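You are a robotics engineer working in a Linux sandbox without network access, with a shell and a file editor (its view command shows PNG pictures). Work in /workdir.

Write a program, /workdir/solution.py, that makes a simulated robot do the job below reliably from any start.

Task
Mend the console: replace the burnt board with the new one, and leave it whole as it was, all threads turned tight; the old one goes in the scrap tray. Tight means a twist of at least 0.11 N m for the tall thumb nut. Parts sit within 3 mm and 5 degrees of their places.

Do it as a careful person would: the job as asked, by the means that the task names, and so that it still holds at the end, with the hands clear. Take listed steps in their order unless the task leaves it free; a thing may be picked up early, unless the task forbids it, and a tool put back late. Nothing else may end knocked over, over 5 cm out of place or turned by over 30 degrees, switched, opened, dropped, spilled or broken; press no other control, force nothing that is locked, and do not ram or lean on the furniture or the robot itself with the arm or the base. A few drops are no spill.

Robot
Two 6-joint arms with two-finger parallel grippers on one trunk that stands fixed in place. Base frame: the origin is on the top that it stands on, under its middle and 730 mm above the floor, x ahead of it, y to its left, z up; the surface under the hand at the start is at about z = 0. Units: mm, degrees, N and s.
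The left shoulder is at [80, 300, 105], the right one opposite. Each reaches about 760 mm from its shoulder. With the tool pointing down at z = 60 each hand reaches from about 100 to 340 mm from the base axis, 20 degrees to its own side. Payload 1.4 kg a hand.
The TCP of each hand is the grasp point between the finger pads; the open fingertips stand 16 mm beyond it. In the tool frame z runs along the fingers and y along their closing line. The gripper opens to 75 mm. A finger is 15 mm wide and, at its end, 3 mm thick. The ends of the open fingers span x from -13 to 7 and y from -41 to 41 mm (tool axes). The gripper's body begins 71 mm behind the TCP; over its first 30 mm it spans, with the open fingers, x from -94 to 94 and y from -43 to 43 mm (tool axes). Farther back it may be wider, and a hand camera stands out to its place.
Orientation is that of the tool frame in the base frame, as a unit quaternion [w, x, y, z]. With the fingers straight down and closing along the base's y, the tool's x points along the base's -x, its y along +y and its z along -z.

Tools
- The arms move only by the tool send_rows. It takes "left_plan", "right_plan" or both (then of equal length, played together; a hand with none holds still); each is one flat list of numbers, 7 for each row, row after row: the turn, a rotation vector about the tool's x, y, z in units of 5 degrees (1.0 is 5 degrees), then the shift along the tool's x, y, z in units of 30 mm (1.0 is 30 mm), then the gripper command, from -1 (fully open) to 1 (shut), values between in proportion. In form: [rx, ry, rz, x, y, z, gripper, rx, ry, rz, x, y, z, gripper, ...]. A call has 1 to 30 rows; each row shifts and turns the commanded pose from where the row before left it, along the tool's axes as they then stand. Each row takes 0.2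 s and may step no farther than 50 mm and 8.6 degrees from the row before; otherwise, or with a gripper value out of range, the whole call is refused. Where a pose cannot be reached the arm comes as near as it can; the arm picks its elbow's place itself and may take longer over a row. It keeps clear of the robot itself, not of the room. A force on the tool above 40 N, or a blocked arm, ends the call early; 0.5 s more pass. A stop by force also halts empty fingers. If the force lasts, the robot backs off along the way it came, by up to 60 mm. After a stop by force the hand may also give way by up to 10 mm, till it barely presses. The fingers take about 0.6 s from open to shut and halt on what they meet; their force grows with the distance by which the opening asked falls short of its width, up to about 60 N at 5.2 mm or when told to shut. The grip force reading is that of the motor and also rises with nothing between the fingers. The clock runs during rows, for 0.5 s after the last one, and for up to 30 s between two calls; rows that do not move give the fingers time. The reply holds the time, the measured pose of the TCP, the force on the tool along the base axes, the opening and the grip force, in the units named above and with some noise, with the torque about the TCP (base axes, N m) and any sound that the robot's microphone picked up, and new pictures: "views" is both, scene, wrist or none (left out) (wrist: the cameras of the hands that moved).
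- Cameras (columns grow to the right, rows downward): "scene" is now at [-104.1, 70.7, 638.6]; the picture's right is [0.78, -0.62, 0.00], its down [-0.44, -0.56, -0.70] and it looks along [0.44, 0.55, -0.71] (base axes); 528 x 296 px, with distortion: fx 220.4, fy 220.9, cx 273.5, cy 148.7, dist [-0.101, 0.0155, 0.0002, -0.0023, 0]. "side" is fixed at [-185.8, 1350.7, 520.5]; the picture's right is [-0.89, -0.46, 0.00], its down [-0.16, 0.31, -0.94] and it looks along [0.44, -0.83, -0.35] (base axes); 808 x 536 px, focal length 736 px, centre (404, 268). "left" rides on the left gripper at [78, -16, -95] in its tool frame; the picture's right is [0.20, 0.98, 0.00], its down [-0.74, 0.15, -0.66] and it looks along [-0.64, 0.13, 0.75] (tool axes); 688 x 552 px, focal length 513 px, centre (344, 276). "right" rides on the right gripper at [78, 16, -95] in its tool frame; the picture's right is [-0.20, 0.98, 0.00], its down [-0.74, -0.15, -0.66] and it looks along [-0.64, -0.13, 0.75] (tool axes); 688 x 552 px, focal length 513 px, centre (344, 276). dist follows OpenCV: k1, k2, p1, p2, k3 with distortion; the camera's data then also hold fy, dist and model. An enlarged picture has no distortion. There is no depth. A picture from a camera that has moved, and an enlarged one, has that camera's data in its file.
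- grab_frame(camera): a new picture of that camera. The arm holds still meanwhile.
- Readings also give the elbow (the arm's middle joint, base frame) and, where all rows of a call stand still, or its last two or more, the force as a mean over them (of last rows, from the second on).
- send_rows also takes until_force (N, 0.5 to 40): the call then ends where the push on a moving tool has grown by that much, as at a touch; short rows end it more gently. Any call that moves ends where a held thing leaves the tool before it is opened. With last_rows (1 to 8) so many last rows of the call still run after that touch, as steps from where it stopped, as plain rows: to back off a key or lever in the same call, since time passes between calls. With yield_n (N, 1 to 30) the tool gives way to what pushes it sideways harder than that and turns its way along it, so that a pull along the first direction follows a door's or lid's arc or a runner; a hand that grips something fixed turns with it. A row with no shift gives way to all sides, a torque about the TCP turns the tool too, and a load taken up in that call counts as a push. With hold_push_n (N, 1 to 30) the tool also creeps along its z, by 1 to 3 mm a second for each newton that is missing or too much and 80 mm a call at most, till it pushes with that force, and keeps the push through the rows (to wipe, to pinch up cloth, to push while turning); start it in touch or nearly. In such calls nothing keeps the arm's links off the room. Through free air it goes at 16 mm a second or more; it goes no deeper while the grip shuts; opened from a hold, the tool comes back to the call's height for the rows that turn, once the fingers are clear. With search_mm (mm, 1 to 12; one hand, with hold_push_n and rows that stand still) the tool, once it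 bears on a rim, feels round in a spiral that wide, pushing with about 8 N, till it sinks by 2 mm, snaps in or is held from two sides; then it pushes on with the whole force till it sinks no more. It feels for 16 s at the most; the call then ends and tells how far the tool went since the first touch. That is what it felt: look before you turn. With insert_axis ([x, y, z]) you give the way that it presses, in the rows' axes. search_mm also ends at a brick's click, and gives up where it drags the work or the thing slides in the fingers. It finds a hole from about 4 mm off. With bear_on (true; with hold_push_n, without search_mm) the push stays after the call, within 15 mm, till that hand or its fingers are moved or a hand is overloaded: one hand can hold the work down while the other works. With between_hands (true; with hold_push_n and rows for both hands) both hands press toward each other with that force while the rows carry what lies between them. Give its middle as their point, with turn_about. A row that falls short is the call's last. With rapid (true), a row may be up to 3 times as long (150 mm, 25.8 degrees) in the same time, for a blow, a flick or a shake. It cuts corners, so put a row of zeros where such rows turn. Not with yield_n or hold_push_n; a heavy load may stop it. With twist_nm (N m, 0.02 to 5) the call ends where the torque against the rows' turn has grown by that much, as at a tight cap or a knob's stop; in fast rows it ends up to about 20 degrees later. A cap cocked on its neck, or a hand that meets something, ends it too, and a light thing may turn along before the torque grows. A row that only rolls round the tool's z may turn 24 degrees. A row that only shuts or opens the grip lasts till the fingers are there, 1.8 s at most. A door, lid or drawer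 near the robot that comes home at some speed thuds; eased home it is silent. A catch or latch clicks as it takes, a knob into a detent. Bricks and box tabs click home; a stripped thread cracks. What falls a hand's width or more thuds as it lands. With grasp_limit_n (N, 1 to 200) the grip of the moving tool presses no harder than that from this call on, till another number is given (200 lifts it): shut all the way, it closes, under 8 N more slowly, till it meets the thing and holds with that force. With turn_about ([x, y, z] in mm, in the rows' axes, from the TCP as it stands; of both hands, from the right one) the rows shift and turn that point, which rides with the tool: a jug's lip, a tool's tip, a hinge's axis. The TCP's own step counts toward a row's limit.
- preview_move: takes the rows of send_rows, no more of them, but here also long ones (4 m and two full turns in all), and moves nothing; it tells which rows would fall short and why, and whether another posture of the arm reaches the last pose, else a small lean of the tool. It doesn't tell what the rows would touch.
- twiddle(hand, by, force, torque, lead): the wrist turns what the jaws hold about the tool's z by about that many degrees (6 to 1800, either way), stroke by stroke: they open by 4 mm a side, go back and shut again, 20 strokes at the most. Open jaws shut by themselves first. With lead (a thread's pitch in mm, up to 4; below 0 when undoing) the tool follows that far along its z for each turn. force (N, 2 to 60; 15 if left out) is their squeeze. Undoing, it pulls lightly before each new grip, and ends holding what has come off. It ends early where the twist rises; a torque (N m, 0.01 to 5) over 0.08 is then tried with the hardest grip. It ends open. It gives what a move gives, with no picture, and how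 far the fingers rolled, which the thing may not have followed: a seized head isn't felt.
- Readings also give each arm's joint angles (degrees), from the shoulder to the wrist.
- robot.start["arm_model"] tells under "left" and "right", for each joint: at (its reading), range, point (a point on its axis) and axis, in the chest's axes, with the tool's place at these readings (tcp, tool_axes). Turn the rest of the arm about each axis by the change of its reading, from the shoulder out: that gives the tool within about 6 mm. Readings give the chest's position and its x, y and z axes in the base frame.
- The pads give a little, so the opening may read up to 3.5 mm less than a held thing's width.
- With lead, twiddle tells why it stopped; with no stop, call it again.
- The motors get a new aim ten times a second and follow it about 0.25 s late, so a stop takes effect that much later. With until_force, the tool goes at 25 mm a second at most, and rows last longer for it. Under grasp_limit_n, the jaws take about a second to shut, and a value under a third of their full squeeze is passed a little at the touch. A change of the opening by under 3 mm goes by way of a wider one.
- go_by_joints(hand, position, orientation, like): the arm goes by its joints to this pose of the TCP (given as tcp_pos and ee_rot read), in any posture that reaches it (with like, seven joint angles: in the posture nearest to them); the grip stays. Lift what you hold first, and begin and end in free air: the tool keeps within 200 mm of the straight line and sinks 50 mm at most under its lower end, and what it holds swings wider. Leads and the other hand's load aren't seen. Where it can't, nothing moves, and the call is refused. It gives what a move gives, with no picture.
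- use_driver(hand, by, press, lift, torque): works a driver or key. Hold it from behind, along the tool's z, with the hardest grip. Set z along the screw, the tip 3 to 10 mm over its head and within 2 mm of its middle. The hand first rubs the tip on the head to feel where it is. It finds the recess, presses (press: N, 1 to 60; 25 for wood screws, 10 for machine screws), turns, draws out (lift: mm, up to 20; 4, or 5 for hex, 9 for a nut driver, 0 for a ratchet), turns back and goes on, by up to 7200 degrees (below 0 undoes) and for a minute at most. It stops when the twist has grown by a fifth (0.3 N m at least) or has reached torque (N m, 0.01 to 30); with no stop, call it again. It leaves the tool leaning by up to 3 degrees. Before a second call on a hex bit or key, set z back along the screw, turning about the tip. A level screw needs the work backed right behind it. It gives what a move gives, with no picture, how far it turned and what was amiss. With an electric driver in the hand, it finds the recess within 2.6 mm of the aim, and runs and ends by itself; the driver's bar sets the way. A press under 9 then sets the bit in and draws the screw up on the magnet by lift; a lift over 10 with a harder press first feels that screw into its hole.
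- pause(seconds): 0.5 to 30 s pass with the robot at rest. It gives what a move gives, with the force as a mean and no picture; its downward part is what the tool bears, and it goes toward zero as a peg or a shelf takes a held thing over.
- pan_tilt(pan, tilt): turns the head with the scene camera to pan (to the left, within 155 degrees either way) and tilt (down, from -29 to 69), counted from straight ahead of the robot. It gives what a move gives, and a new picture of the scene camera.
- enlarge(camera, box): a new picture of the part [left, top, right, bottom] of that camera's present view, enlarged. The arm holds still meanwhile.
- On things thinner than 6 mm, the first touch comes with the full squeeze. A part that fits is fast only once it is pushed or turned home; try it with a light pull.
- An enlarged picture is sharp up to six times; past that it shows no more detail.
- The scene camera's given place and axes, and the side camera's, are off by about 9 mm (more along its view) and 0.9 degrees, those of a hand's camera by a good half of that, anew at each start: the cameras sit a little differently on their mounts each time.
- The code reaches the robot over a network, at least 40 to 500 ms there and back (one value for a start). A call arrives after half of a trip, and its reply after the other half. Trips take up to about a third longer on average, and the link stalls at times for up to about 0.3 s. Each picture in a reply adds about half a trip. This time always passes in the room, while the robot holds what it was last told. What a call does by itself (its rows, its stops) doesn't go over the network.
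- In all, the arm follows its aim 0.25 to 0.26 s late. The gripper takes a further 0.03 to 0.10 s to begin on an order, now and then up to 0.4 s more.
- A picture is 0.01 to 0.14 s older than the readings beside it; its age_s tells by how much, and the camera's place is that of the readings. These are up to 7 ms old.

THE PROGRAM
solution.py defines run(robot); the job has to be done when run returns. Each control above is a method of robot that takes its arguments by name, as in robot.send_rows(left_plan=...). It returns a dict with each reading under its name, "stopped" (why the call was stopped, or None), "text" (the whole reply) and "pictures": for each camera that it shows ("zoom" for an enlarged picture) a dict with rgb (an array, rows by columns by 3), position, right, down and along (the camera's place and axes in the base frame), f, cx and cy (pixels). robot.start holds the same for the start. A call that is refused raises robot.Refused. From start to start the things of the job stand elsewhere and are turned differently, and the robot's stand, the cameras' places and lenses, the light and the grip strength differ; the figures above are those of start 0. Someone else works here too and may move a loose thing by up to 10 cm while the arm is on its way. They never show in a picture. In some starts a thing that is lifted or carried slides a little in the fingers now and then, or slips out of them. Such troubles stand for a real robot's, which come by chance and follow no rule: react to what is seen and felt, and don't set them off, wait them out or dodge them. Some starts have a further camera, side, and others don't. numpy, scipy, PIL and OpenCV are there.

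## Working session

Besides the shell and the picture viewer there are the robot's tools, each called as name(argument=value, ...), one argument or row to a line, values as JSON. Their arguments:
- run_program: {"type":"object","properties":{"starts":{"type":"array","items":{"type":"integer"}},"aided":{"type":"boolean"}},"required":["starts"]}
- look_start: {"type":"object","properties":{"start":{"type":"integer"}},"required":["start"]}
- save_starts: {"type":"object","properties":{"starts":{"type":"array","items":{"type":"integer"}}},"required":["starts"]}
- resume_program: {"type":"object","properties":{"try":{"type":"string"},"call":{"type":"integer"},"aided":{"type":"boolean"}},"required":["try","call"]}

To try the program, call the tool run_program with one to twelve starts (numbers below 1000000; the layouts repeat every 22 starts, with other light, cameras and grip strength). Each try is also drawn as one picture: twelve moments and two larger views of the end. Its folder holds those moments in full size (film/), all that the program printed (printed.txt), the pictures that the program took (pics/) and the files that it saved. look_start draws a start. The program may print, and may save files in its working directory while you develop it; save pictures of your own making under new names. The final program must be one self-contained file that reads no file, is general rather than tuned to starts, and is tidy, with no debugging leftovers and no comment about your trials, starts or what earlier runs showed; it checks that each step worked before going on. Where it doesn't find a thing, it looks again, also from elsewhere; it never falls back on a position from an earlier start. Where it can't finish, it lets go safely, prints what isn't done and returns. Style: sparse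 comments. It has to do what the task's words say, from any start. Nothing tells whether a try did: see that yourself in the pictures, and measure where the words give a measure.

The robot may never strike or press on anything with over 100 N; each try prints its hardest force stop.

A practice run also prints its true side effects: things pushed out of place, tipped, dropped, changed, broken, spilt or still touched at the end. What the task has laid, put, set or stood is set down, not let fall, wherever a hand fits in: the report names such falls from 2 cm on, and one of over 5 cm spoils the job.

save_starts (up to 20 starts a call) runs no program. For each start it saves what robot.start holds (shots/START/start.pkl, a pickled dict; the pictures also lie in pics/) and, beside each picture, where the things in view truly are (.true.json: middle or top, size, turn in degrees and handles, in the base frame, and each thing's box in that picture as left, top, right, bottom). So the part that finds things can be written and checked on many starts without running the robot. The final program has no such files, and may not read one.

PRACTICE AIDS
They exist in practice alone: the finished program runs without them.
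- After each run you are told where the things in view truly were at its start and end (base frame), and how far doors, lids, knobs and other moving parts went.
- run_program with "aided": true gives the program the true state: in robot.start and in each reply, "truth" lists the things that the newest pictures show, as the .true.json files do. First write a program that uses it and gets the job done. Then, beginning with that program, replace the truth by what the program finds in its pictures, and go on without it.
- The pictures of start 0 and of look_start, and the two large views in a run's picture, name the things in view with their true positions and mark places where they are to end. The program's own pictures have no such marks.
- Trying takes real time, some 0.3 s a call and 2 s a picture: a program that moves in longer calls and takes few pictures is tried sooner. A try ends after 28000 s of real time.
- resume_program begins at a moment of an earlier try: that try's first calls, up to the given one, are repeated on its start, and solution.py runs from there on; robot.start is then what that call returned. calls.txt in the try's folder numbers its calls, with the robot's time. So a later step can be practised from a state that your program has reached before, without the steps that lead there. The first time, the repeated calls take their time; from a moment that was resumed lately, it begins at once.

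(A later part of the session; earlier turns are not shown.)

run_program(
  starts=[183,186,190,193,194,195,196,197,198,199,200,202],
)

```text
start 183: the program ran to its end; ended at 884 s after 464 calls; force stops 0; side effects: none; picture: runs/031_start183/film.png
truly, at the start (base frame, mm): console base middle [334.0, 218.0, 21.0], turned -86.0 degrees; new board middle [296.0, -82.0, 14.0], turned 165.0 degrees; top shell middle [334.0, 218.0, 47.0], turned -86.0 degrees; game cartridge middle [358.0, 220.0, 57.0], turned -86.0 degrees; scrap tray top [356.0, 405.0, 10.0], turned 97.0 degrees; project mat middle [365.0, 270.0, 6.0], turned -90.0 degrees; orange t-shirt middle [436.0, -217.0, 32.0], its own corners (two of the hem, then the upper outer ends) [[440.0, -296.0, 1.0], [432.0, -224.0, 1.0], [534.0, -168.0, 1.0], [359.0, -272.0, 1.0]], the middle of its top edge [458.0, -133.0, 5.0], 20% lying open; scrap tray middle [356.0, 405.0, 17.0], turned 97.0 degrees; console leaflet middle [646.0, 261.0, 133.0], turned -90.0 degrees
truly, at the end (base frame, mm): console base middle [334.0, 219.0, 21.0], turned -87.0 degrees; new board middle [304.0, 256.0, 28.0], turned -88.0 degrees; tall thumb nut middle [305.0, 236.0, 33.0], turned 59.0 degrees; top shell middle [166.0, 108.0, 21.0], turned -66.0 degrees; game cartridge middle [479.0, 180.0, 45.0], turned -107.0 degrees; burnt board middle [355.0, 408.0, 18.0], turned 96.0 degrees; scrap tray top [356.0, 405.0, 10.0], turned 97.0 degrees; project mat middle [365.0, 270.0, 6.0], turned -90.0 degrees; orange t-shirt middle [436.0, -217.0, 32.0], its own corners (two of the hem, then the upper outer ends) [[440.0, -296.0, 1.0], [432.0, -224.0, 1.0], [534.0, -168.0, 1.0], [359.0,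 -272.0, 1.0]], the middle of its top edge [458.0, -133.0, 5.0], 20% lying open; scrap tray middle [356.0, 405.0, 17.0], turned 97.0 degrees; console leaflet middle [646.0, 261.0, 133.0], turned -90.0 degrees

start 186: the program ran to its end; ended at 1045 s after 549 calls; force stops 0; side effects: none; picture: runs/031_start186/film.png
truly, at the start (base frame, mm): console base middle [333.0, 245.0, 21.0], turned -52.0 degrees; new board middle [351.0, -13.0, 14.0], turned -24.0 degrees; top shell middle [333.0, 245.0, 47.0], turned -52.0 degrees; game cartridge middle [352.0, 259.0, 57.0], turned -52.0 degrees; scrap tray top [235.0, 505.0, 10.0], turned -90.0 degrees; orange t-shirt middle [386.0, -217.0, 32.0], its own corners (two of the hem, then the upper outer ends) [[390.0, -296.0, 1.0], [382.0, -224.0, 1.0], [484.0, -168.0, 1.0], [309.0, -272.0, 1.0]], the middle of its top edge [408.0, -133.0, 5.0], 20% lying open; project mat middle [315.0, 270.0, 6.0], turned -90.0 degrees; console leaflet middle [588.0, 262.0, 133.0], turned -91.0 degrees; scrap tray middle [235.0, 505.0, 17.0], turned -90.0 degrees
truly, at the end (base frame, mm): console base middle [332.0, 244.0, 21.0], turned -51.0 degrees; new board middle [286.0, 257.0, 28.0], turned -53.0 degrees; tall thumb nut middle [299.0, 241.0, 33.0], turned 65.0 degrees; top shell middle [192.0, 131.0, 23.0], turned -52.0 degrees; game cartridge middle [404.0, 390.0, 45.0], turned -51.0 degrees; scrap tray top [234.0, 505.0, 10.0], turned -90.0 degrees; project mat middle [315.0, 270.0, 6.0], turned -90.0 degrees; orange t-shirt middle [386.0, -217.0, 32.0], its own corners (two of the hem, then the upper outer ends) [[390.0, -296.0, 1.0], [382.0, -224.0, 1.0], [484.0, -168.0, 1.0], [309.0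, -272.0, 1.0]], the middle of its top edge [408.0, -133.0, 5.0], 20% lying open; console leaflet middle [588.0, 262.0, 133.0], turned -91.0 degrees; scrap tray middle [234.0, 505.0, 17.0], turned -90.0 degrees

start 190: the program ran to its end; ended at 2268 s after 1284 calls; force stops 0; side effects: none; picture: runs/031_start190/film.png
truly, at the start (base frame, mm): console base middle [390.0, 235.0, 21.0], turned -114.0 degrees; new board middle [241.0, 268.0, 14.0], turned 155.0 degrees; top shell middle [390.0, 235.0, 47.0], turned -114.0 degrees; game cartridge middle [412.0, 225.0, 57.0], turned -114.0 degrees; scrap tray top [257.0, 467.0, 10.0], turned 79.0 degrees; project mat middle [365.0, 370.0, 6.0], turned -90.0 degrees; orange t-shirt middle [436.0, -117.0, 32.0], its own corners (two of the hem, then the upper outer ends) [[440.0, -196.0, 1.0], [432.0, -124.0, 1.0], [534.0, -68.0, 1.0], [359.0, -172.0, 1.0]], the middle of its top edge [458.0, -33.0, 5.0], 20% lying open; console leaflet middle [647.0, 277.0, 133.0], turned -90.0 degrees; scrap tray middle [257.0, 467.0, 17.0], turned 79.0 degrees
truly, at the end (base frame, mm): console base middle [392.0, 235.0, 21.0], turned -114.0 degrees; new board middle [241.0, 268.0, 14.0], turned 155.0 degrees; tall thumb nut middle [330.0, 287.0, 17.0], turned 152.0 degrees; top shell middle [434.0, 478.0, 23.0], turned -94.0 degrees; game cartridge middle [333.0, 79.0, 45.0], turned 166.0 degrees; burnt board middle [258.0, 477.0, 18.0], turned -105.0 degrees; scrap tray top [257.0, 467.0, 10.0], turned 79.0 degrees; scrap tray middle [257.0, 467.0, 17.0], turned 79.0 degrees; orange t-shirt middle [436.0, -117.0, 32.0], its own corners (two of the hem, then the upper outer ends) [[440.0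, -196.0, 1.0], [432.0, -124.0, 1.0], [534.0, -68.0, 1.0], [359.0, -172.0, 1.0]], the middle of its top edge [458.0, -33.0, 5.0], 20% lying open; project mat middle [367.0, 370.0, 6.0], turned -90.0 degrees
Stopped because the fingers do not get hold of the thumb nut. Not done: fit the new board; turn the thumb nut tight.

start 193: the program ran to its end; ended at 801 s after 406 calls; force stops 0; side effects: none; picture: runs/031_start193/film.png
truly, at the start (base frame, mm): console base middle [357.0, 231.0, 21.0], turned -128.0 degrees; new board middle [401.0, -15.0, 14.0], turned -139.0 degrees; top shell middle [357.0, 231.0, 47.0], turned -128.0 degrees; game cartridge middle [376.0, 216.0, 57.0], turned -128.0 degrees; scrap tray top [275.0, 493.0, 10.0], turned -89.0 degrees; project mat middle [358.0, 259.0, 6.0], turned -89.0 degrees; orange t-shirt middle [436.0, -217.0, 32.0], its own corners (two of the hem, then the upper outer ends) [[440.0, -296.0, 1.0], [432.0, -224.0, 1.0], [534.0, -168.0, 1.0], [359.0, -272.0, 1.0]], the middle of its top edge [458.0, -133.0, 5.0], 20% lying open; console leaflet middle [639.0, 297.0, 133.0], turned -91.0 degrees; scrap tray middle [275.0, 493.0, 17.0], turned -89.0 degrees
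truly, at the end (base frame, mm): console base middle [357.0, 232.0, 21.0], turned -128.0 degrees; new board middle [358.0, 279.0, 28.0], turned -128.0 degrees; tall thumb nut middle [346.0, 263.0, 33.0], turned -23.0 degrees; top shell middle [223.0, 51.0, 23.0], turned 152.0 degrees; game cartridge middle [448.0, 408.0, 45.0], turned -68.0 degrees; scrap tray top [276.0, 493.0, 10.0], turned -89.0 degrees; project mat middle [358.0, 259.0, 6.0], turned -89.0 degrees; orange t-shirt middle [436.0, -217.0, 32.0], its own corners (two of the hem, then the upper outer ends) [[440.0, -296.0, 1.0], [432.0, -224.0, 1.0], [534.0, -168.0, 1.0], [359.0, -272.0, 1.0]], the middle of its top edge [458.0, -133.0, 5.0], 20% lying open; scrap tray middle [276.0, 493.0, 17.0], turned -89.0 degrees; console leaflet middle [639.0, 297.0, 133.0], turned -91.0 degrees

start 194: the program ran to its end; ended at 860 s after 424 calls; force stops 0; side effects: none; picture: runs/031_start194/film.png
truly, at the start (base frame, mm): console base middle [333.0, 278.0, 21.0], turned -127.0 degrees; new board middle [422.0, 95.0, 14.0], turned -53.0 degrees; top shell middle [333.0, 278.0, 47.0], turned -127.0 degrees; game cartridge middle [352.0, 264.0, 57.0], turned -127.0 degrees; scrap tray top [349.0, 512.0, 10.0], turned 69.0 degrees; project mat middle [365.0, 370.0, 6.0], turned -90.0 degrees; orange t-shirt middle [436.0, -117.0, 32.0], its own corners (two of the hem, then the upper outer ends) [[440.0, -196.0, 1.0], [432.0, -124.0, 1.0], [534.0, -68.0, 1.0], [359.0, -172.0, 1.0]], the middle of its top edge [458.0, -33.0, 5.0], 20% lying open; scrap tray middle [349.0, 512.0, 17.0], turned 69.0 degrees; console leaflet middle [639.0, 381.0, 133.0], turned -90.0 degrees
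truly, at the end (base frame, mm): console base middle [333.0, 278.0, 21.0], turned -127.0 degrees; new board middle [334.0, 325.0, 28.0], turned -127.0 degrees; tall thumb nut middle [321.0, 309.0, 33.0], turned 82.0 degrees; top shell middle [213.0, 110.0, 23.0], turned 153.0 degrees; game cartridge middle [466.0, 406.0, 45.0], turned -67.0 degrees; scrap tray top [349.0, 512.0, 10.0], turned 69.0 degrees; project mat middle [365.0, 370.0, 6.0], turned -90.0 degrees; orange t-shirt middle [436.0, -117.0, 32.0], its own corners (two of the hem, then the upper outer ends) [[440.0, -196.0, 1.0], [432.0, -124.0, 1.0], [534.0, -68.0, 1.0], [359.0, -172.0, 1.0]], the middle of its top edge [458.0, -33.0, 5.0], 20% lying open; scrap tray middle [349.0, 512.0, 17.0], turned 69.0 degrees; console leaflet middle [639.0, 381.0, 133.0], turned -90.0 degrees

start 195: the program ran to its end; ended at 881 s after 441 calls; force stops 0; side effects: none; picture: runs/031_start195/film.png
truly, at the start (base frame, mm): console base middle [402.0, 251.0, 21.0], turned -124.0 degrees; new board middle [431.0, 57.0, 14.0], turned -146.0 degrees; top shell middle [402.0, 251.0, 47.0], turned -124.0 degrees; game cartridge middle [422.0, 238.0, 57.0], turned -124.0 degrees; scrap tray top [329.0, 488.0, 10.0], turned -26.0 degrees; project mat middle [365.0, 370.0, 6.0], turned -90.0 degrees; orange t-shirt middle [436.0, -117.0, 32.0], its own corners (two of the hem, then the upper outer ends) [[440.0, -196.0, 1.0], [432.0, -124.0, 1.0], [534.0, -68.0, 1.0], [359.0, -172.0, 1.0]], the middle of its top edge [458.0, -33.0, 5.0], 20% lying open; scrap tray middle [329.0, 488.0, 17.0], turned -26.0 degrees; console leaflet middle [642.0, 334.0, 133.0], turned -90.0 degrees
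truly, at the end (base frame, mm): console base middle [401.0, 251.0, 21.0], turned -124.0 degrees; new board middle [398.0, 298.0, 28.0], turned -124.0 degrees; tall thumb nut middle [388.0, 282.0, 33.0], turned -14.0 degrees; top shell middle [219.0, 108.0, 23.0], turned 136.0 degrees; game cartridge middle [256.0, 368.0, 45.0], turned -84.0 degrees; scrap tray top [328.0, 488.0, 10.0], turned -26.0 degrees; project mat middle [365.0, 370.0, 6.0], turned -90.0 degrees; orange t-shirt middle [436.0, -117.0, 32.0], its own corners (two of the hem, then the upper outer ends) [[440.0, -196.0, 1.0], [432.0, -124.0, 1.0], [534.0, -68.0, 1.0], [359.0, -172.0, 1.0]], the middle of its top edge [458.0, -33.0, 5.0], 20% lying open; scrap tray middle [328.0, 488.0, 17.0], turned -26.0 degrees; console leaflet middle [642.0, 334.0, 133.0], turned -90.0 degrees

start 196: the program ran to its end; ended at 843 s after 468 calls; force stops 0; side effects: none; picture: runs/031_start196/film.png
truly, at the start (base frame, mm): console base middle [363.0, 229.0, 21.0], turned -88.0 degrees; new board middle [286.0, -108.0, 14.0], turned 85.0 degrees; top shell middle [363.0, 229.0, 47.0], turned -88.0 degrees; game cartridge middle [387.0, 230.0, 57.0], turned -88.0 degrees; scrap tray top [201.0, 244.0, 10.0], turned 108.0 degrees; orange t-shirt middle [386.0, -267.0, 32.0], its own corners (two of the hem, then the upper outer ends) [[390.0, -346.0, 1.0], [382.0, -274.0, 1.0], [484.0, -218.0, 1.0], [309.0, -322.0, 1.0]], the middle of its top edge [408.0, -183.0, 5.0], 20% lying open; project mat middle [310.0, 211.0, 6.0], turned -90.0 degrees; console leaflet middle [590.0, 201.0, 133.0], turned -91.0 degrees; scrap tray middle [201.0, 244.0, 17.0], turned 108.0 degrees
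truly, at the end (base frame, mm): console base middle [362.0, 229.0, 21.0], turned -88.0 degrees; new board middle [333.0, 266.0, 28.0], turned -88.0 degrees; tall thumb nut middle [334.0, 247.0, 33.0], turned 113.0 degrees; top shell middle [316.0, 431.0, 23.0], turned 12.0 degrees; game cartridge middle [377.0, 64.0, 45.0], turned -10.0 degrees; burnt board middle [202.0, 241.0, 18.0], turned -71.0 degrees; scrap tray top [201.0, 245.0, 10.0], turned 108.0 degrees; project mat middle [310.0, 211.0, 6.0], turned -90.0 degrees; orange t-shirt middle [385.0, -266.0, 31.0], its own corners (two of the hem, then the upper outer ends) [[390.0, -346.0, 1.0], [382.0, -274.0, 1.0], [484.0, -218.0, 1.0], [309.0, -322.0, 1.0]], the middle of its top edge [408.0, -183.0, 5.0], 20% lying open; scrap tray middle [201.0, 245.0, 17.0], turned 108.0 degrees; console leaflet middle [590.0, 201.0, 133.0], turned -91.0 degrees

start 197: the program ran to its end; ended at 791 s after 398 calls; force stops 0; side effects: none; picture: runs/031_start197/film.png
truly, at the start (base frame, mm): console base middle [409.0, 293.0, 21.0], turned -117.0 degrees; new board middle [463.0, 127.0, 14.0], turned -116.0 degrees; top shell middle [409.0, 293.0, 47.0], turned -117.0 degrees; game cartridge middle [431.0, 282.0, 57.0], turned -117.0 degrees; scrap tray top [285.0, 505.0, 10.0], turned -90.0 degrees; project mat middle [365.0, 270.0, 6.0], turned -90.0 degrees; orange t-shirt middle [436.0, -217.0, 32.0], its own corners (two of the hem, then the upper outer ends) [[440.0, -296.0, 1.0], [432.0, -224.0, 1.0], [534.0, -168.0, 1.0], [359.0, -272.0, 1.0]], the middle of its top edge [458.0, -133.0, 5.0], 20% lying open; console leaflet middle [648.0, 266.0, 133.0], turned -91.0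 degrees; scrap tray middle [285.0, 505.0, 17.0], turned -90.0 degrees
truly, at the end (base frame, mm): console base middle [409.0, 294.0, 21.0], turned -117.0 degrees; new board middle [401.0, 340.0, 28.0], turned -118.0 degrees; tall thumb nut middle [393.0, 322.0, 33.0], turned -19.0 degrees; top shell middle [296.0, 57.0, 23.0], turned 123.0 degrees; game cartridge middle [435.0, 485.0, 45.0], turned -57.0 degrees; scrap tray top [285.0, 505.0, 10.0], turned -90.0 degrees; project mat middle [365.0, 270.0, 6.0], turned -90.0 degrees; orange t-shirt middle [436.0, -217.0, 32.0], its own corners (two of the hem, then the upper outer ends) [[440.0, -296.0, 1.0], [432.0, -224.0, 1.0], [534.0, -168.0, 1.0], [359.0, -272.0, 1.0]], the middle of its top edge [458.0, -133.0, 5.0], 20% lying open; scrap tray middle [285.0, 505.0, 17.0], turned -90.0 degrees; console leaflet middle [648.0, 266.0, 133.0], turned -91.0 degrees

start 198: the program ran to its end; ended at 1050 s after 504 calls; force stops 0; side effects: none; picture: runs/031_start198/film.png
truly, at the start (base frame, mm): console base middle [401.0, 313.0, 21.0], turned -91.0 degrees; new board middle [389.0, 117.0, 14.0], turned -124.0 degrees; top shell middle [401.0, 313.0, 47.0], turned -91.0 degrees; game cartridge middle [425.0, 312.0, 57.0], turned -91.0 degrees; scrap tray top [267.0, 598.0, 10.0], turned -91.0 degrees; project mat middle [342.0, 361.0, 6.0], turned -91.0 degrees; orange t-shirt middle [436.0, -117.0, 32.0], its own corners (two of the hem, then the upper outer ends) [[440.0, -196.0, 1.0], [432.0, -124.0, 1.0], [534.0, -68.0, 1.0], [359.0, -172.0, 1.0]], the middle of its top edge [458.0, -33.0, 5.0], 20% lying open; console leaflet middle [625.0, 384.0, 133.0], turned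 -89.0 degrees; project mat middle [395.0, 280.0, -122.0], turned -90.0 degrees; scrap tray middle [267.0, 598.0, 17.0], turned -91.0 degrees; arcade stick case middle [400.0, 365.0, -205.0], turned -90.0 degrees; project mat middle [395.0, 280.0, -247.0], turned -90.0 degrees
truly, at the end (base frame, mm): console base middle [399.0, 313.0, 21.0], turned -90.0 degrees; new board middle [371.0, 350.0, 28.0], turned -90.0 degrees; tall thumb nut middle [371.0, 330.0, 33.0], turned 62.0 degrees; top shell middle [423.0, 532.0, 23.0], turned -91.0 degrees; game cartridge middle [269.0, 228.0, 45.0], turned -90.0 degrees; burnt board middle [268.0, 604.0, 18.0], turned -89.0 degrees; scrap tray top [267.0, 598.0, 10.0], turned -91.0 degrees; project mat middle [342.0, 362.0, 6.0], turned -91.0 degrees; orange t-shirt middle [436.0, -117.0, 32.0], its own corners (two of the hem, then the upper outer ends) [[440.0, -196.0, 1.0], [432.0, -124.0, 1.0], [534.0, -68.0, 1.0], [359.0, -172.0, 1.0]], the middle of its top edge [458.0, -33.0, 5.0], 20% lying open; project mat middle [395.0, 280.0, -122.0], turned -90.0 degrees; console leaflet middle [625.0, 384.0, 133.0], turned -89.0 degrees; scrap tray middle [267.0, 598.0, 17.0], turned -91.0 degrees; arcade stick case middle [400.0, 365.0, -205.0], turned -90.0 degrees; project mat middle [395.0, 280.0, -247.0], turned -90.0 degrees

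start 199: the program ran to its end; ended at 834 s after 425 calls; force stops 0; side effects: none; picture: runs/031_start199/film.png
truly, at the start (base frame, mm): console base middle [351.0, 295.0, 21.0], turned -132.0 degrees; new board middle [444.0, 133.0, 14.0], turned -73.0 degrees; top shell middle [351.0, 295.0, 47.0], turned -132.0 degrees; game cartridge middle [369.0, 278.0, 57.0], turned -132.0 degrees; scrap tray top [312.0, 520.0, 10.0], turned 107.0 degrees; project mat middle [355.0, 362.0, 6.0], turned -89.0 degrees; orange t-shirt middle [436.0, -117.0, 32.0], its own corners (two of the hem, then the upper outer ends) [[440.0, -196.0, 1.0], [432.0, -124.0, 1.0], [534.0, -68.0, 1.0], [359.0, -172.0, 1.0]], the middle of its top edge [458.0, -33.0, 5.0], 20% lying open; console leaflet middle [646.0, 349.0, 133.0], turned -89.0 degrees; scrap tray middle [312.0, 520.0, 17.0], turned 107.0 degrees
truly, at the end (base frame, mm): console base middle [350.0, 295.0, 21.0], turned -132.0 degrees; new board middle [355.0, 342.0, 28.0], turned -132.0 degrees; tall thumb nut middle [341.0, 327.0, 33.0], turned 3.0 degrees; top shell middle [183.0, 134.0, 22.0], turned -132.0 degrees; game cartridge middle [449.0, 466.0, 45.0], turned 108.0 degrees; scrap tray top [312.0, 520.0, 10.0], turned 107.0 degrees; project mat middle [355.0, 362.0, 6.0], turned -89.0 degrees; orange t-shirt middle [436.0, -117.0, 32.0], its own corners (two of the hem, then the upper outer ends) [[440.0, -196.0, 1.0], [432.0, -124.0, 1.0], [534.0, -68.0, 1.0], [359.0, -172.0, 1.0]], the middle of its top edge [458.0, -33.0, 5.0], 20% lying open; scrap tray middle [312.0, 520.0, 17.0], turned 107.0 degrees; console leaflet middle [646.0, 349.0, 133.0], turned -89.0 degrees

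start 200: the program ran to its end; ended at 1063 s after 576 calls; force stops 0; side effects: none; picture: runs/031_start200/film.png
truly, at the start (base frame, mm): console base middle [411.0, 226.0, 21.0], turned -63.0 degrees; new board middle [302.0, -21.0, 14.0], turned 106.0 degrees; top shell middle [411.0, 226.0, 47.0], turned -63.0 degrees; game cartridge middle [432.0, 237.0, 57.0], turned -63.0 degrees; scrap tray top [285.0, 505.0, 10.0], turned -90.0 degrees; project mat middle [365.0, 270.0, 6.0], turned -90.0 degrees; orange t-shirt middle [436.0, -217.0, 32.0], its own corners (two of the hem, then the upper outer ends) [[440.0, -296.0, 1.0], [432.0, -224.0, 1.0], [534.0, -168.0, 1.0], [359.0, -272.0, 1.0]], the middle of its top edge [458.0, -133.0, 5.0], 20% lying open; console leaflet middle [645.0, 285.0, 133.0], turned -91.0 degrees; scrap tray middle [285.0, 505.0, 17.0], turned -90.0 degrees
truly, at the end (base frame, mm): console base middle [411.0, 227.0, 21.0], turned -63.0 degrees; new board middle [368.0, 248.0, 28.0], turned -64.0 degrees; tall thumb nut middle [377.0, 230.0, 33.0], turned 100.0 degrees; top shell middle [241.0, 160.0, 23.0], turned -63.0 degrees; game cartridge middle [479.0, 470.0, 13.0], turned -64.0 degrees; burnt board middle [283.0, 515.0, 18.0], turned 89.0 degrees; scrap tray top [285.0, 505.0, 10.0], turned -90.0 degrees; project mat middle [365.0, 270.0, 6.0], turned -90.0 degrees; orange t-shirt middle [436.0, -217.0, 32.0], its own corners (two of the hem, then the upper outer ends) [[440.0, -296.0, 1.0], [432.0, -224.0, 1.0], [534.0, -168.0, 1.0], [359.0, -272.0, 1.0]], the middle of its top edge [458.0, -133.0, 5.0], 20% lying open; console leaflet middle [645.0, 285.0, 133.0], turned -91.0 degrees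; scrap tray middle [285.0, 505.0, 17.0], turned -90.0 degrees

start 202: the program ran to its end; ended at 905 s after 427 calls; force stops 0; side effects: none; picture: runs/031_start202/film.png
truly, at the start (base frame, mm): console base middle [283.0, 226.0, 21.0], turned -123.0 degrees; new board middle [242.0, -22.0, 14.0], turned 22.0 degrees; top shell middle [283.0, 226.0, 47.0], turned -123.0 degrees; game cartridge middle [303.0, 213.0, 57.0], turned -123.0 degrees; scrap tray top [222.0, 438.0, 10.0], turned -174.0 degrees; project mat middle [315.0, 320.0, 6.0], turned -90.0 degrees; orange t-shirt middle [386.0, -167.0, 32.0], its own corners (two of the hem, then the upper outer ends) [[390.0, -246.0, 1.0], [382.0, -174.0, 1.0], [484.0, -118.0, 1.0], [309.0, -222.0, 1.0]], the middle of its top edge [408.0, -83.0, 5.0], 20% lying open; console leaflet middle [598.0, 333.0, 133.0], turned -91.0 degrees; scrap tray middle [222.0, 438.0, 17.0], turned -174.0 degrees
truly, at the end (base frame, mm): console base middle [276.0, 229.0, 21.0], turned -120.0 degrees; new board middle [270.0, 276.0, 28.0], turned -120.0 degrees; tall thumb nut middle [261.0, 259.0, 33.0], turned 142.0 degrees; top shell middle [359.0, 557.0, 23.0], turned -82.0 degrees; game cartridge middle [405.0, 376.0, 45.0], turned -122.0 degrees; burnt board middle [230.0, 442.0, 18.0], turned -174.0 degrees; scrap tray top [222.0, 438.0, 10.0], turned -174.0 degrees; project mat middle [315.0, 320.0, 6.0], turned -90.0 degrees; orange t-shirt middle [386.0, -167.0, 32.0], its own corners (two of the hem, then the upper outer ends) [[390.0, -246.0, 1.0], [382.0, -174.0, 1.0], [484.0, -118.0, 1.0], [309.0, -222.0, 1.0]], the middle of its top edge [408.0, -83.0, 5.0], 20% lying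 open; scrap tray middle [222.0, 438.0, 17.0], turned -174.0 degrees; console leaflet middle [603.0, 334.0, 133.0], turned -90.0 degrees
```

```bash
cd /workdir && python3 tools/digest.py 031 2>&1 | cut -c1-220 | head -120
```

```text
031_183 883.6 feel {5: 1, 6: 1} regrip {3: 10, 6: 10} F (17, 6) tw 4 [0.18, 0.23, 0.26] boar:0.6/1.1 boar:0.5/0.4 boar:0.5/0.7 boar:0.2/0.8 nut:0.3/0.6 hunt {3: 2, 6: 3} none {3: 4} 3:thumb nut has slipped from the finge
031_186 1045.0 feel {5: 1, 6: 1} regrip {3: 10, 6: 11} F (12, 6) tw 9 [0.18, 0.22, 0.27] boar:1.0/0.7 boar:0.4/0.7 boar:0.7/0.7 boar:0.8/0.2 nut:0.3/0.5 hunt {3: 1, 6: 6} 3:thumb nut has slipped from the fingers 6:thumb 
031_190 2267.7 feel {} regrip {3: 10} F (30, 5) tw 0 [] boar:0.4/0.9 hunt {3: 1, 5: 67} 3:thumb nut has slipped from the fingers 5:fingers do not get hold of the thumb nut 5:fingers do not get hold of the thumb nut 5:fin
031_193 800.9 feel {5: 1, 6: 1} regrip {3: 10, 6: 10} F (11, 3) tw 5 [0.22, 0.21, 0.23] boar:0.8/0.6 boar:0.7/0.5 boar:0.7/0.6 nut:0.4/0.2 hunt {3: 1, 5: 1, 6: 1} 3:thumb nut has slipped from the fingers 6:thumb nut has 
031_194 859.1 feel {5: 1, 6: 1} regrip {3: 10, 6: 10} F (10, 3) tw 4 [0.19, 0.24, 0.29] boar:0.2/0.6 boar:0.6/0.5 boar:0.6/0.6 nut:0.9/-0.0 hunt {3: 1, 6: 1} 3:thumb nut has slipped from the fingers 6:thumb nut has slipp
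031_195 880.4 feel {5: 1, 6: 1} regrip {3: 10, 6: 10} F (10, 3) tw 5 [0.19, 0.24, 0.24] boar:0.9/0.5 boar:1.0/0.5 boar:0.9/0.5 nut:0.3/0.5 hunt {3: 1, 6: 3} none {6: 1} 3:thumb nut has slipped from the fingers 6:thumb nu
031_196 843.3 feel {5: 1, 6: 1} regrip {3: 10, 6: 10} F (11, 4) tw 4 [0.24, 0.19, 0.28] boar:0.3/1.5 boar:0.5/1.4 boar:0.4/1.6 nut:0.7/0.5 hunt {1: 1, 3: 1, 6: 1} 1:cartridge has slipped from the fingers 1:ped in row 1 (
031_197 790.3 feel {5: 1, 6: 1} regrip {3: 10, 6: 10} F (11, 3) tw 4 [0.17, 0.23, 0.27] boar:0.7/0.5 boar:0.9/0.6 boar:0.9/0.6 nut:1.3/1.0 hunt {3: 1, 6: 1} 3:thumb nut has slipped from the fingers 6:thumb nut has slippe
031_198 1049.4 feel {5: 1, 6: 1} regrip {3: 10, 6: 10} F (22, 6) tw 11 [0.22, 0.29, 0.26] boar:0.4/0.5 boar:0.6/0.6 None:None boar:0.6/0.6 boar:0.6/0.6 nut:1.6/0.9 hunt {3: 1, 5: 2, 6: 3} none {6: 2} 3:thumb nut has slip
031_199 833.6 feel {5: 1, 6: 1} regrip {3: 10, 6: 10} F (11, 3) tw 5 [0.2, 0.25, 0.25] boar:0.7/0.4 boar:0.2/0.5 boar:0.2/0.4 nut:0.5/0.9 hunt {3: 1, 6: 1} 3:thumb nut has slipped from the fingers 6:thumb nut has slipped
031_200 1062.4 feel {5: 1, 6: 1} regrip {3: 10, 6: 11} F (12, 4) tw 4 [0.21, 0.22, 0.24] boar:1.4/1.8 boar:0.1/0.7 boar:0.2/1.4 nut:0.6/1.1 hunt {3: 1, 5: 2, 6: 3} none {4: 1} 3:thumb nut has slipped from the fingers 6:t
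031_202 904.7 feel {5: 1, 6: 1} regrip {3: 10, 6: 10} F (12, 3) tw 4 [0.2, 0.21, 0.28] boar:0.2/0.6 boar:0.7/0.5 boar:0.6/0.6 boar:0.6/0.5 nut:0.6/0.2 hunt {3: 1, 5: 1, 6: 2} 3:thumb nut has slipped from the fingers 6:th
```

View /workdir/runs/031_start200/film.png

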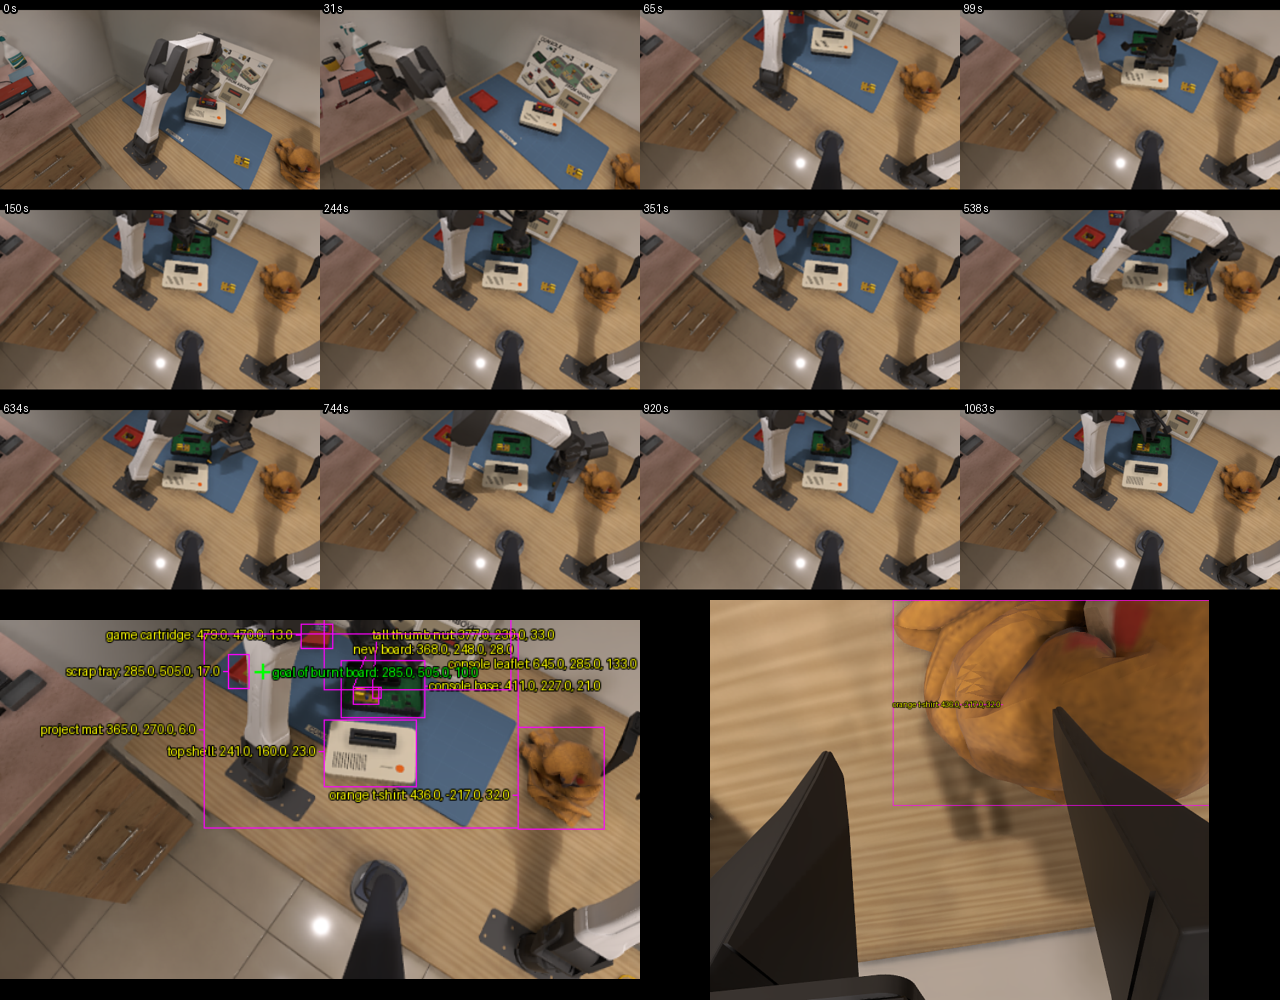

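```bash
cd /workdir && grep -n "STEP\|TROUBLE\|INJECT\|  ! \|SCAN\|PINCH\|PLACE\|CLASP\|spot for" runs/031_start200/log.txt | cut -c1-230; echo; grep -n "TROUBLE\|  ! " runs/031_start196/log.txt | cut -c1-260 | head
```

```text
1:   0.0 c0 STEP 0 find the parts
16:  40.1 c22  spot for top shell [240.  165.    6.  -61.5]
17:  40.1 c22 STEP 1 take the cartridge out
27:  56.2 c30   ! send_rows {'heard': 'pop'}
31:  58.7 c31  spot for cartridge [435.  450.    6.  -61.9]
32:  58.7 c31   PLACE cartridge [435.  450.    6.  -61.9] tilt 0 lean 0
48:  78.2 c44 STEP 2 take the top shell off
61:  93.5 c55   ! send_rows {'heard': 'pop'}
65:  94.8 c56  spot for top shell [240.  165.    6.  -61.3]
66:  94.8 c56   PLACE top shell [240.  165.    6.  -61.3] tilt 0 lean 0
81: 112.4 c68 STEP 3 undo the thumb nut
196: 332.9 c169  spot for thumb nut [315.  345.    6.  110.2]
197: 332.9 c169   PLACE thumb nut [315.  345.    6.  110.2] tilt 0 lean 0
198: 332.9 c169 INJECTED drop thumb nut 8 11
199: 337.6 c171 TROUBLE the thumb nut has slipped from the fingers ['unscrew', 'put_aside', 'set_down', 'travel', 'travel', 'go', 'spoilt', 'play']
213: 345.1 c175   SCAN thumb nut True tilt 82 dir -61 [359.5 289.9  15.3]
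221: 354.5 c178 STEP 3 undo the thumb nut
222: 354.5 c178 STEP 4 put the burnt board in the scrap tray
237: 383.6 c189   CLASP burnt board False True 19.5
284: 434.0 c222 STEP 5 fit the new board
296: 442.1 c226   SCAN thumb nut True tilt 79 dir -83 [349.2 285.   20.4]
297: 442.1 c226   PINCH thumb nut (array([348. , 285. ,  31.6, -70.6,   0. ,   0. ]), 'w 19.5 theta 79 room 1.4', array([-1.3, -1.1, 11. ]))
307: 459.8 c233   CLASP thumb nut True False 19.5
311: 462.1 c236  spot for thumb nut [255.  390.    6.    6.6]
312: 462.1 c236   PLACE thumb nut [244.2 389.   12.6  12. ] tilt 79 lean 0
334: 486.6 c252   SCAN thumb nut True tilt 81 dir 4 [256.1 393.2  12.8]
351: 506.6 c264  spot for new board [300.  -15.    6.   27.8]
352: 506.6 c264   PLACE new board [300.  -15.    6.   27.8] tilt 0 lean 0
444: 586.8 c308 STEP 6 turn the thumb nut tight
446: 586.8 c309   PINCH thumb nut (array([261.9, 393.9,  24.2,  -6.1,  34.3,  -3.6]), 'w 19.6 theta 45 room 2.2', array([-3.3,  1.4, 11.5]))
460: 606.0 c320   CLASP thumb nut True False 19.6
465: 609.8 c323  spot for thumb nut None
466: 609.8 c354  spot for thumb nut [345.  -15.    6.   26.2]
467: 609.8 c354   PLACE thumb nut [343.1 -16.3   7.3  26. ] tilt 12 lean 32
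468: 609.8 c354 INJECTED drop thumb nut 25 32
469: 626.3 c356 TROUBLE the thumb nut has slipped from the fingers ['bring', 'put_aside', 'set_down', 'travel', 'travel', 'go', 'spoilt', 'play']
484: 633.6 c360   SCAN thumb nut True tilt 80 dir 91 [371.1 115.6  12.4]
492: 640.6 c363 STEP 6 turn the thumb nut tight
494: 640.6 c363   PINCH thumb nut (array([368.9, 115.3,  25. ,  33.3,   0. ,   0. ]), 'w 26.7 theta 80 room 2.9', array([-2.6,  2.2, 11.2]))
507: 660.8 c373   CLASP thumb nut True False 26.7
511: 663.2 c375  spot for thumb nut [330.  -15.    6.   30.6]
512: 663.2 c375   PLACE thumb nut [320.7 -20.6  12.9  27.4] tilt 80 lean 0
534: 689.1 c391   SCAN thumb nut True tilt 80 dir 26 [331.9 -12.6  12.8]
536: 689.1 c391   PINCH thumb nut (array([341. ,  -7.5,  25.5,  36.6,  27.7,  20.5]), 'w 19.5 theta 43 room 3.5', array([-3.7, -0.4, 16.3]))
551: 714.0 c403   CLASP thumb nut True False 19.5
556: 717.7 c406  spot for thumb nut None
557: 717.7 c406  spot for thumb nut [330.  -30.    6.   -7.8]
558: 717.7 c406   PLACE thumb nut [328.  -29.4   7.2  -7.6] tilt 11 lean 32
580: 748.7 c423   SCAN thumb nut True tilt 0 dir 115 [325.3 -25.8  20.5]
777:1051.5 c567   ! send_rows {'stopped': 'stopped in row 5 (left hand): the torque grew by the amount asked; the commanded pose is now the measured one'}

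31:  54.4 c31   ! send_rows {'heard': 'pop'}
37:  61.5 c33 TROUBLE the cartridge has slipped from the fingers ['<lambda>', 'set_aside', 'put_aside', 'set_down', 'travel', 'travel', 'go', 'play']
40:  62.3 c34   ! send_rows {'stopped': 'stopped in row 1 (left hand): the held thing left the tool; the commanded pose is now the measured one'}
41:  63.0 c35 TROUBLE stopped in row 1 (left hand): the held thing left the tool; the commanded pose is now the measured one ['regroup', 'recover', 'go', 'play']
89: 103.7 c67   ! send_rows {'heard': 'pop'}
231: 333.5 c187 TROUBLE the thumb nut has slipped from the fingers ['unscrew', 'put_aside', 'set_down', 'travel', 'travel', 'go', 'spoilt', 'play']
458: 550.3 c326 TROUBLE the thumb nut has slipped from the fingers ['insert', 'find', '<genexpr>', 'sighted', 'travel', 'travel', 'go', 'spoilt', 'play']
632: 833.2 c459   ! send_rows {'stopped': 'stopped in row 24 (left hand): the torque grew by the amount asked; the commanded pose is now the measured one'}
```

```bash
cd /workdir && grep "STEP\|TROUBLE\|INJECT\|  ! \|SCAN\|PINCH\|PLACE\|CLASP\|spot for" runs/031_start190/log.txt | cut -c1-200 | head -70
```

```text
   0.0 c0 STEP 0 find the parts
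  36.9 c22  spot for top shell [435.  480.    6.  -92.9]
  36.9 c22 STEP 1 take the cartridge out
  53.1 c31   ! send_rows {'heard': 'pop'}
  55.6 c32  spot for cartridge [330.   75.    6.  167.3]
  55.6 c32   PLACE cartridge [330.   75.    6.  167.3] tilt 0 lean 0
  72.9 c44 STEP 2 take the top shell off
  88.1 c55   ! send_rows {'heard': 'pop'}
  90.6 c57  spot for top shell [435.  480.    6.  -92.3]
  90.6 c57   PLACE top shell [435.  480.    6.  -92.3] tilt 0 lean 0
 105.3 c67 STEP 3 undo the thumb nut
 331.2 c174  spot for thumb nut [300. 330.   6.  75.]
 331.2 c174   PLACE thumb nut [300. 330.   6.  75.] tilt 0 lean 0
 331.2 c174 INJECTED drop thumb nut 5 8
 335.2 c176 TROUBLE the thumb nut has slipped from the fingers ['unscrew', 'put_aside', 'set_down', 'travel', 'travel', 'go', 'spoilt', 'play']
 342.1 c180   SCAN thumb nut True tilt 32 dir 156 [350.6 282.4  28.5]
 352.7 c183 STEP 3 undo the thumb nut
 352.7 c183 STEP 4 put the burnt board in the scrap tray
 394.6 c208 STEP 5 fit the new board
 401.9 c212   SCAN thumb nut True tilt 179 dir 75 [325.7 292.6  19.3]
 401.9 c212   PINCH thumb nut (array([325.5, 292.9,  28.8,  94.2,  -0. ,   0. ]), 'w 18.4 theta 179 room -0.1', array([ 0.2,  0.3, 11.5]))
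 432.1 c225   SCAN thumb nut True tilt 180 dir 87 [325.3 292.6  18.8]
 432.1 c225   PINCH thumb nut (array([322. , 294.4,  29.7, -31.3,  -0. ,   0. ]), 'w 18.3 theta 180 room 0.5', array([-2.9, -2.4, 10.1]))
 454.1 c236   CLASP thumb nut False False 18.3
 454.1 c236   PINCH thumb nut (array([325.2, 293. ,  27. , -43. ,   0. ,   0. ]), 'w 18.3 theta 180 room -0.1', array([ 0.2,  0.3, 10.8]))
 474.1 c250   SCAN thumb nut True tilt 180 dir 109 [327.7 297.3  18.7]
 474.1 c250   PINCH thumb nut (array([327.6, 298.2,  28.3,  93.9,   0. ,  -0. ]), 'w 18.4 theta 180 room -0.2', array([-0.2,  0.9, 11.4]))
 508.2 c267   SCAN thumb nut True tilt 180 dir 93 [326.2 294.8  18.9]
 508.2 c267   PINCH thumb nut (array([322.9, 296.8,  28.5, -34. ,   0. ,   0. ]), 'w 18.4 theta 180 room 0.3', array([-2.7, -2.8, 11.4]))
 532.1 c280   SCAN thumb nut True tilt 180 dir 63 [327.7 296.3  18.9]
 532.1 c280   PINCH thumb nut (array([326. , 296.6,  29.2, -10.2,  -0. ,   0. ]), 'w 18.4 theta 180 room 0.2', array([ 1.6,  0.8, 10.8]))
 555.4 c293   CLASP thumb nut False False 18.4
 555.4 c293   PINCH thumb nut (array([327.3, 296.4,  26.7, -41. ,   0. ,  -0. ]), 'w 18.4 theta 180 room -0.2', array([ 0.3,  0.4, 11.5]))
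 576.1 c307   SCAN thumb nut True tilt 180 dir 67 [326.6 294.9  19. ]
 576.1 c307   PINCH thumb nut (array([323.3, 296.7,  28. , -30.2,   0. ,  -0. ]), 'w 18.4 theta 180 room 0.3', array([-2.7, -2.5, 12. ]))
 601.8 c323   CLASP thumb nut False False 18.4
 601.8 c323   PINCH thumb nut (array([325.2, 294.2,  25.7, -42.8,  -0. ,  -0. ]), 'w 18.4 theta 180 room -0.1', array([-1. , -1.8, 12.4]))
 622.3 c338   SCAN thumb nut True tilt 180 dir 103 [327.5 297.2  19.4]
 622.3 c338   PINCH thumb nut (array([324.5, 297.5,  29.6,  -5.8,   0. ,  -0. ]), 'w 18.3 theta 180 room 0.1', array([ 2.7,  1.1, 10.9]))
 644.4 c352   SCAN thumb nut True tilt 180 dir 26 [327.2 297.3  20.5]
 644.4 c352   PINCH thumb nut (array([324. , 299. ,  30.3, -30.1,   0. ,   0. ]), 'w 18.4 theta 180 room 0.8', array([-2.6, -2.5, 11.2]))
 670.5 c366   CLASP thumb nut False False 18.4
 670.5 c366   PINCH thumb nut (array([329.1, 295.1,  26.5, -26.7,   0. ,  -0. ]), 'w 18.4 theta 180 room -0.4', array([ 0.8,  0.7, 10.9]))
 688.5 c380   SCAN thumb nut True tilt 180 dir 79 [328.6 297.6  19.4]
 688.5 c380 TROUBLE the fingers do not get hold of the thumb nut ['_run_module_as_main', '_run_code', '<module>', 'fit_board', 'clear_console', 'set_aside', 'grab']
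 688.5 c380 STEP 5 fit the new board
 695.3 c383   SCAN thumb nut True tilt 180 dir 86 [327.2 297.8  18.8]
 695.3 c383   PINCH thumb nut (array([327.8, 298.1,  28.3,  19.7,  -0. ,  -0. ]), 'w 18.3 theta 180 room -0.0', array([ 0.7, -0.1, 11.5]))
 722.7 c400   SCAN thumb nut True tilt 180 dir 93 [327.5 295.   19.5]
 722.7 c400   PINCH thumb nut (array([323.5, 296.3,  29.1, -21.4,  -0. ,  -0. ]), 'w 18.4 theta 180 room -0.0', array([ 3.6,  2.2, 11.4]))
 744.4 c412   CLASP thumb nut False False 18.4
 744.4 c412   PINCH thumb nut (array([324.5, 298.4,  25.6, -36.6,   0. ,  -0. ]), 'w 18.3 theta 180 room -0.0', array([ 2.5,  3.2, 12.6]))
 764.0 c426   SCAN thumb nut True tilt 180 dir 80 [327.6 294.9  19.4]
 764.0 c426   PINCH thumb nut (array([326.2, 296.1,  26.9, -40.3,  -0. ,  -0. ]), 'w 18.3 theta 180 room 0.1', array([-1.1, -1.4, 13.5]))
 788.2 c440   SCAN thumb nut True tilt 180 dir 106 [328.4 293.8  18.8]
 788.2 c440   PINCH thumb nut (array([328.1, 293.7,  29. ,  18.6,  -0. ,   0. ]), 'w 18.4 theta 180 room -0.2', array([ 0.3, -0. , 10.7]))
 810.6 c453   SCAN thumb nut True tilt 180 dir 116 [328.5 292.5  18.6]
 810.6 c453   PINCH thumb nut (array([328.5, 292.4,  28.7,  14.4,   0. ,  -0. ]), 'w 18.4 theta 180 room -0.0', array([-0.1,  0. , 10.8]))
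 838.0 c470   SCAN thumb nut True tilt 180 dir 111 [328.6 292.5  18.6]
 838.0 c470   PINCH thumb nut (array([327.8, 293.1,  27.2, -39.5,   0. ,  -0. ]), 'w 18.3 theta 180 room -0.1', array([ 0.6,  0.8, 12.5]))
 861.4 c483   SCAN thumb nut True tilt 180 dir 67 [328.2 295.   19.2]
 861.4 c483   PINCH thumb nut (array([324.4, 295.2,  28.6,  -6.7,   0. ,   0. ]), 'w 18.4 theta 180 room 0.1', array([-3.6, -1. , 11.6]))
 884.2 c497   SCAN thumb nut True tilt 180 dir 91 [327.8 294.4  18.6]
 884.2 c497   PINCH thumb nut (array([326.2, 294.9,  29.2, -17. ,  -0. ,  -0. ]), 'w 18.3 theta 180 room -0.0', array([ 1.5,  0.9, 10.4]))
 905.0 c508   CLASP thumb nut False False 18.3
 905.0 c508   PINCH thumb nut (array([326.2, 294. ,  27.2, -39.3,  -0. ,   0. ]), 'w 18.3 theta 180 room 0.1', array([ 1.5,  2. , 10.7]))
 924.8 c523   SCAN thumb nut True tilt 180 dir 90 [326.7 290.8  18.6]
 924.8 c523   PINCH thumb nut (array([327.6, 289.1,  28.4, -59.4,   0. ,  -0. ]), 'w 18.4 theta 180 room -0.1', array([ 0.5,  1.8, 11.2]))
 955.2 c540   SCAN thumb nut True tilt 180 dir 119 [326.3 290.3  19. ]
 955.2 c540   PINCH thumb nut (array([325.9, 292.4,  28.3, 101.8,  -0. ,   0. ]), 'w 18.3 theta 180 room -0.2', array([-0.3,  2.1, 11.7]))
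```

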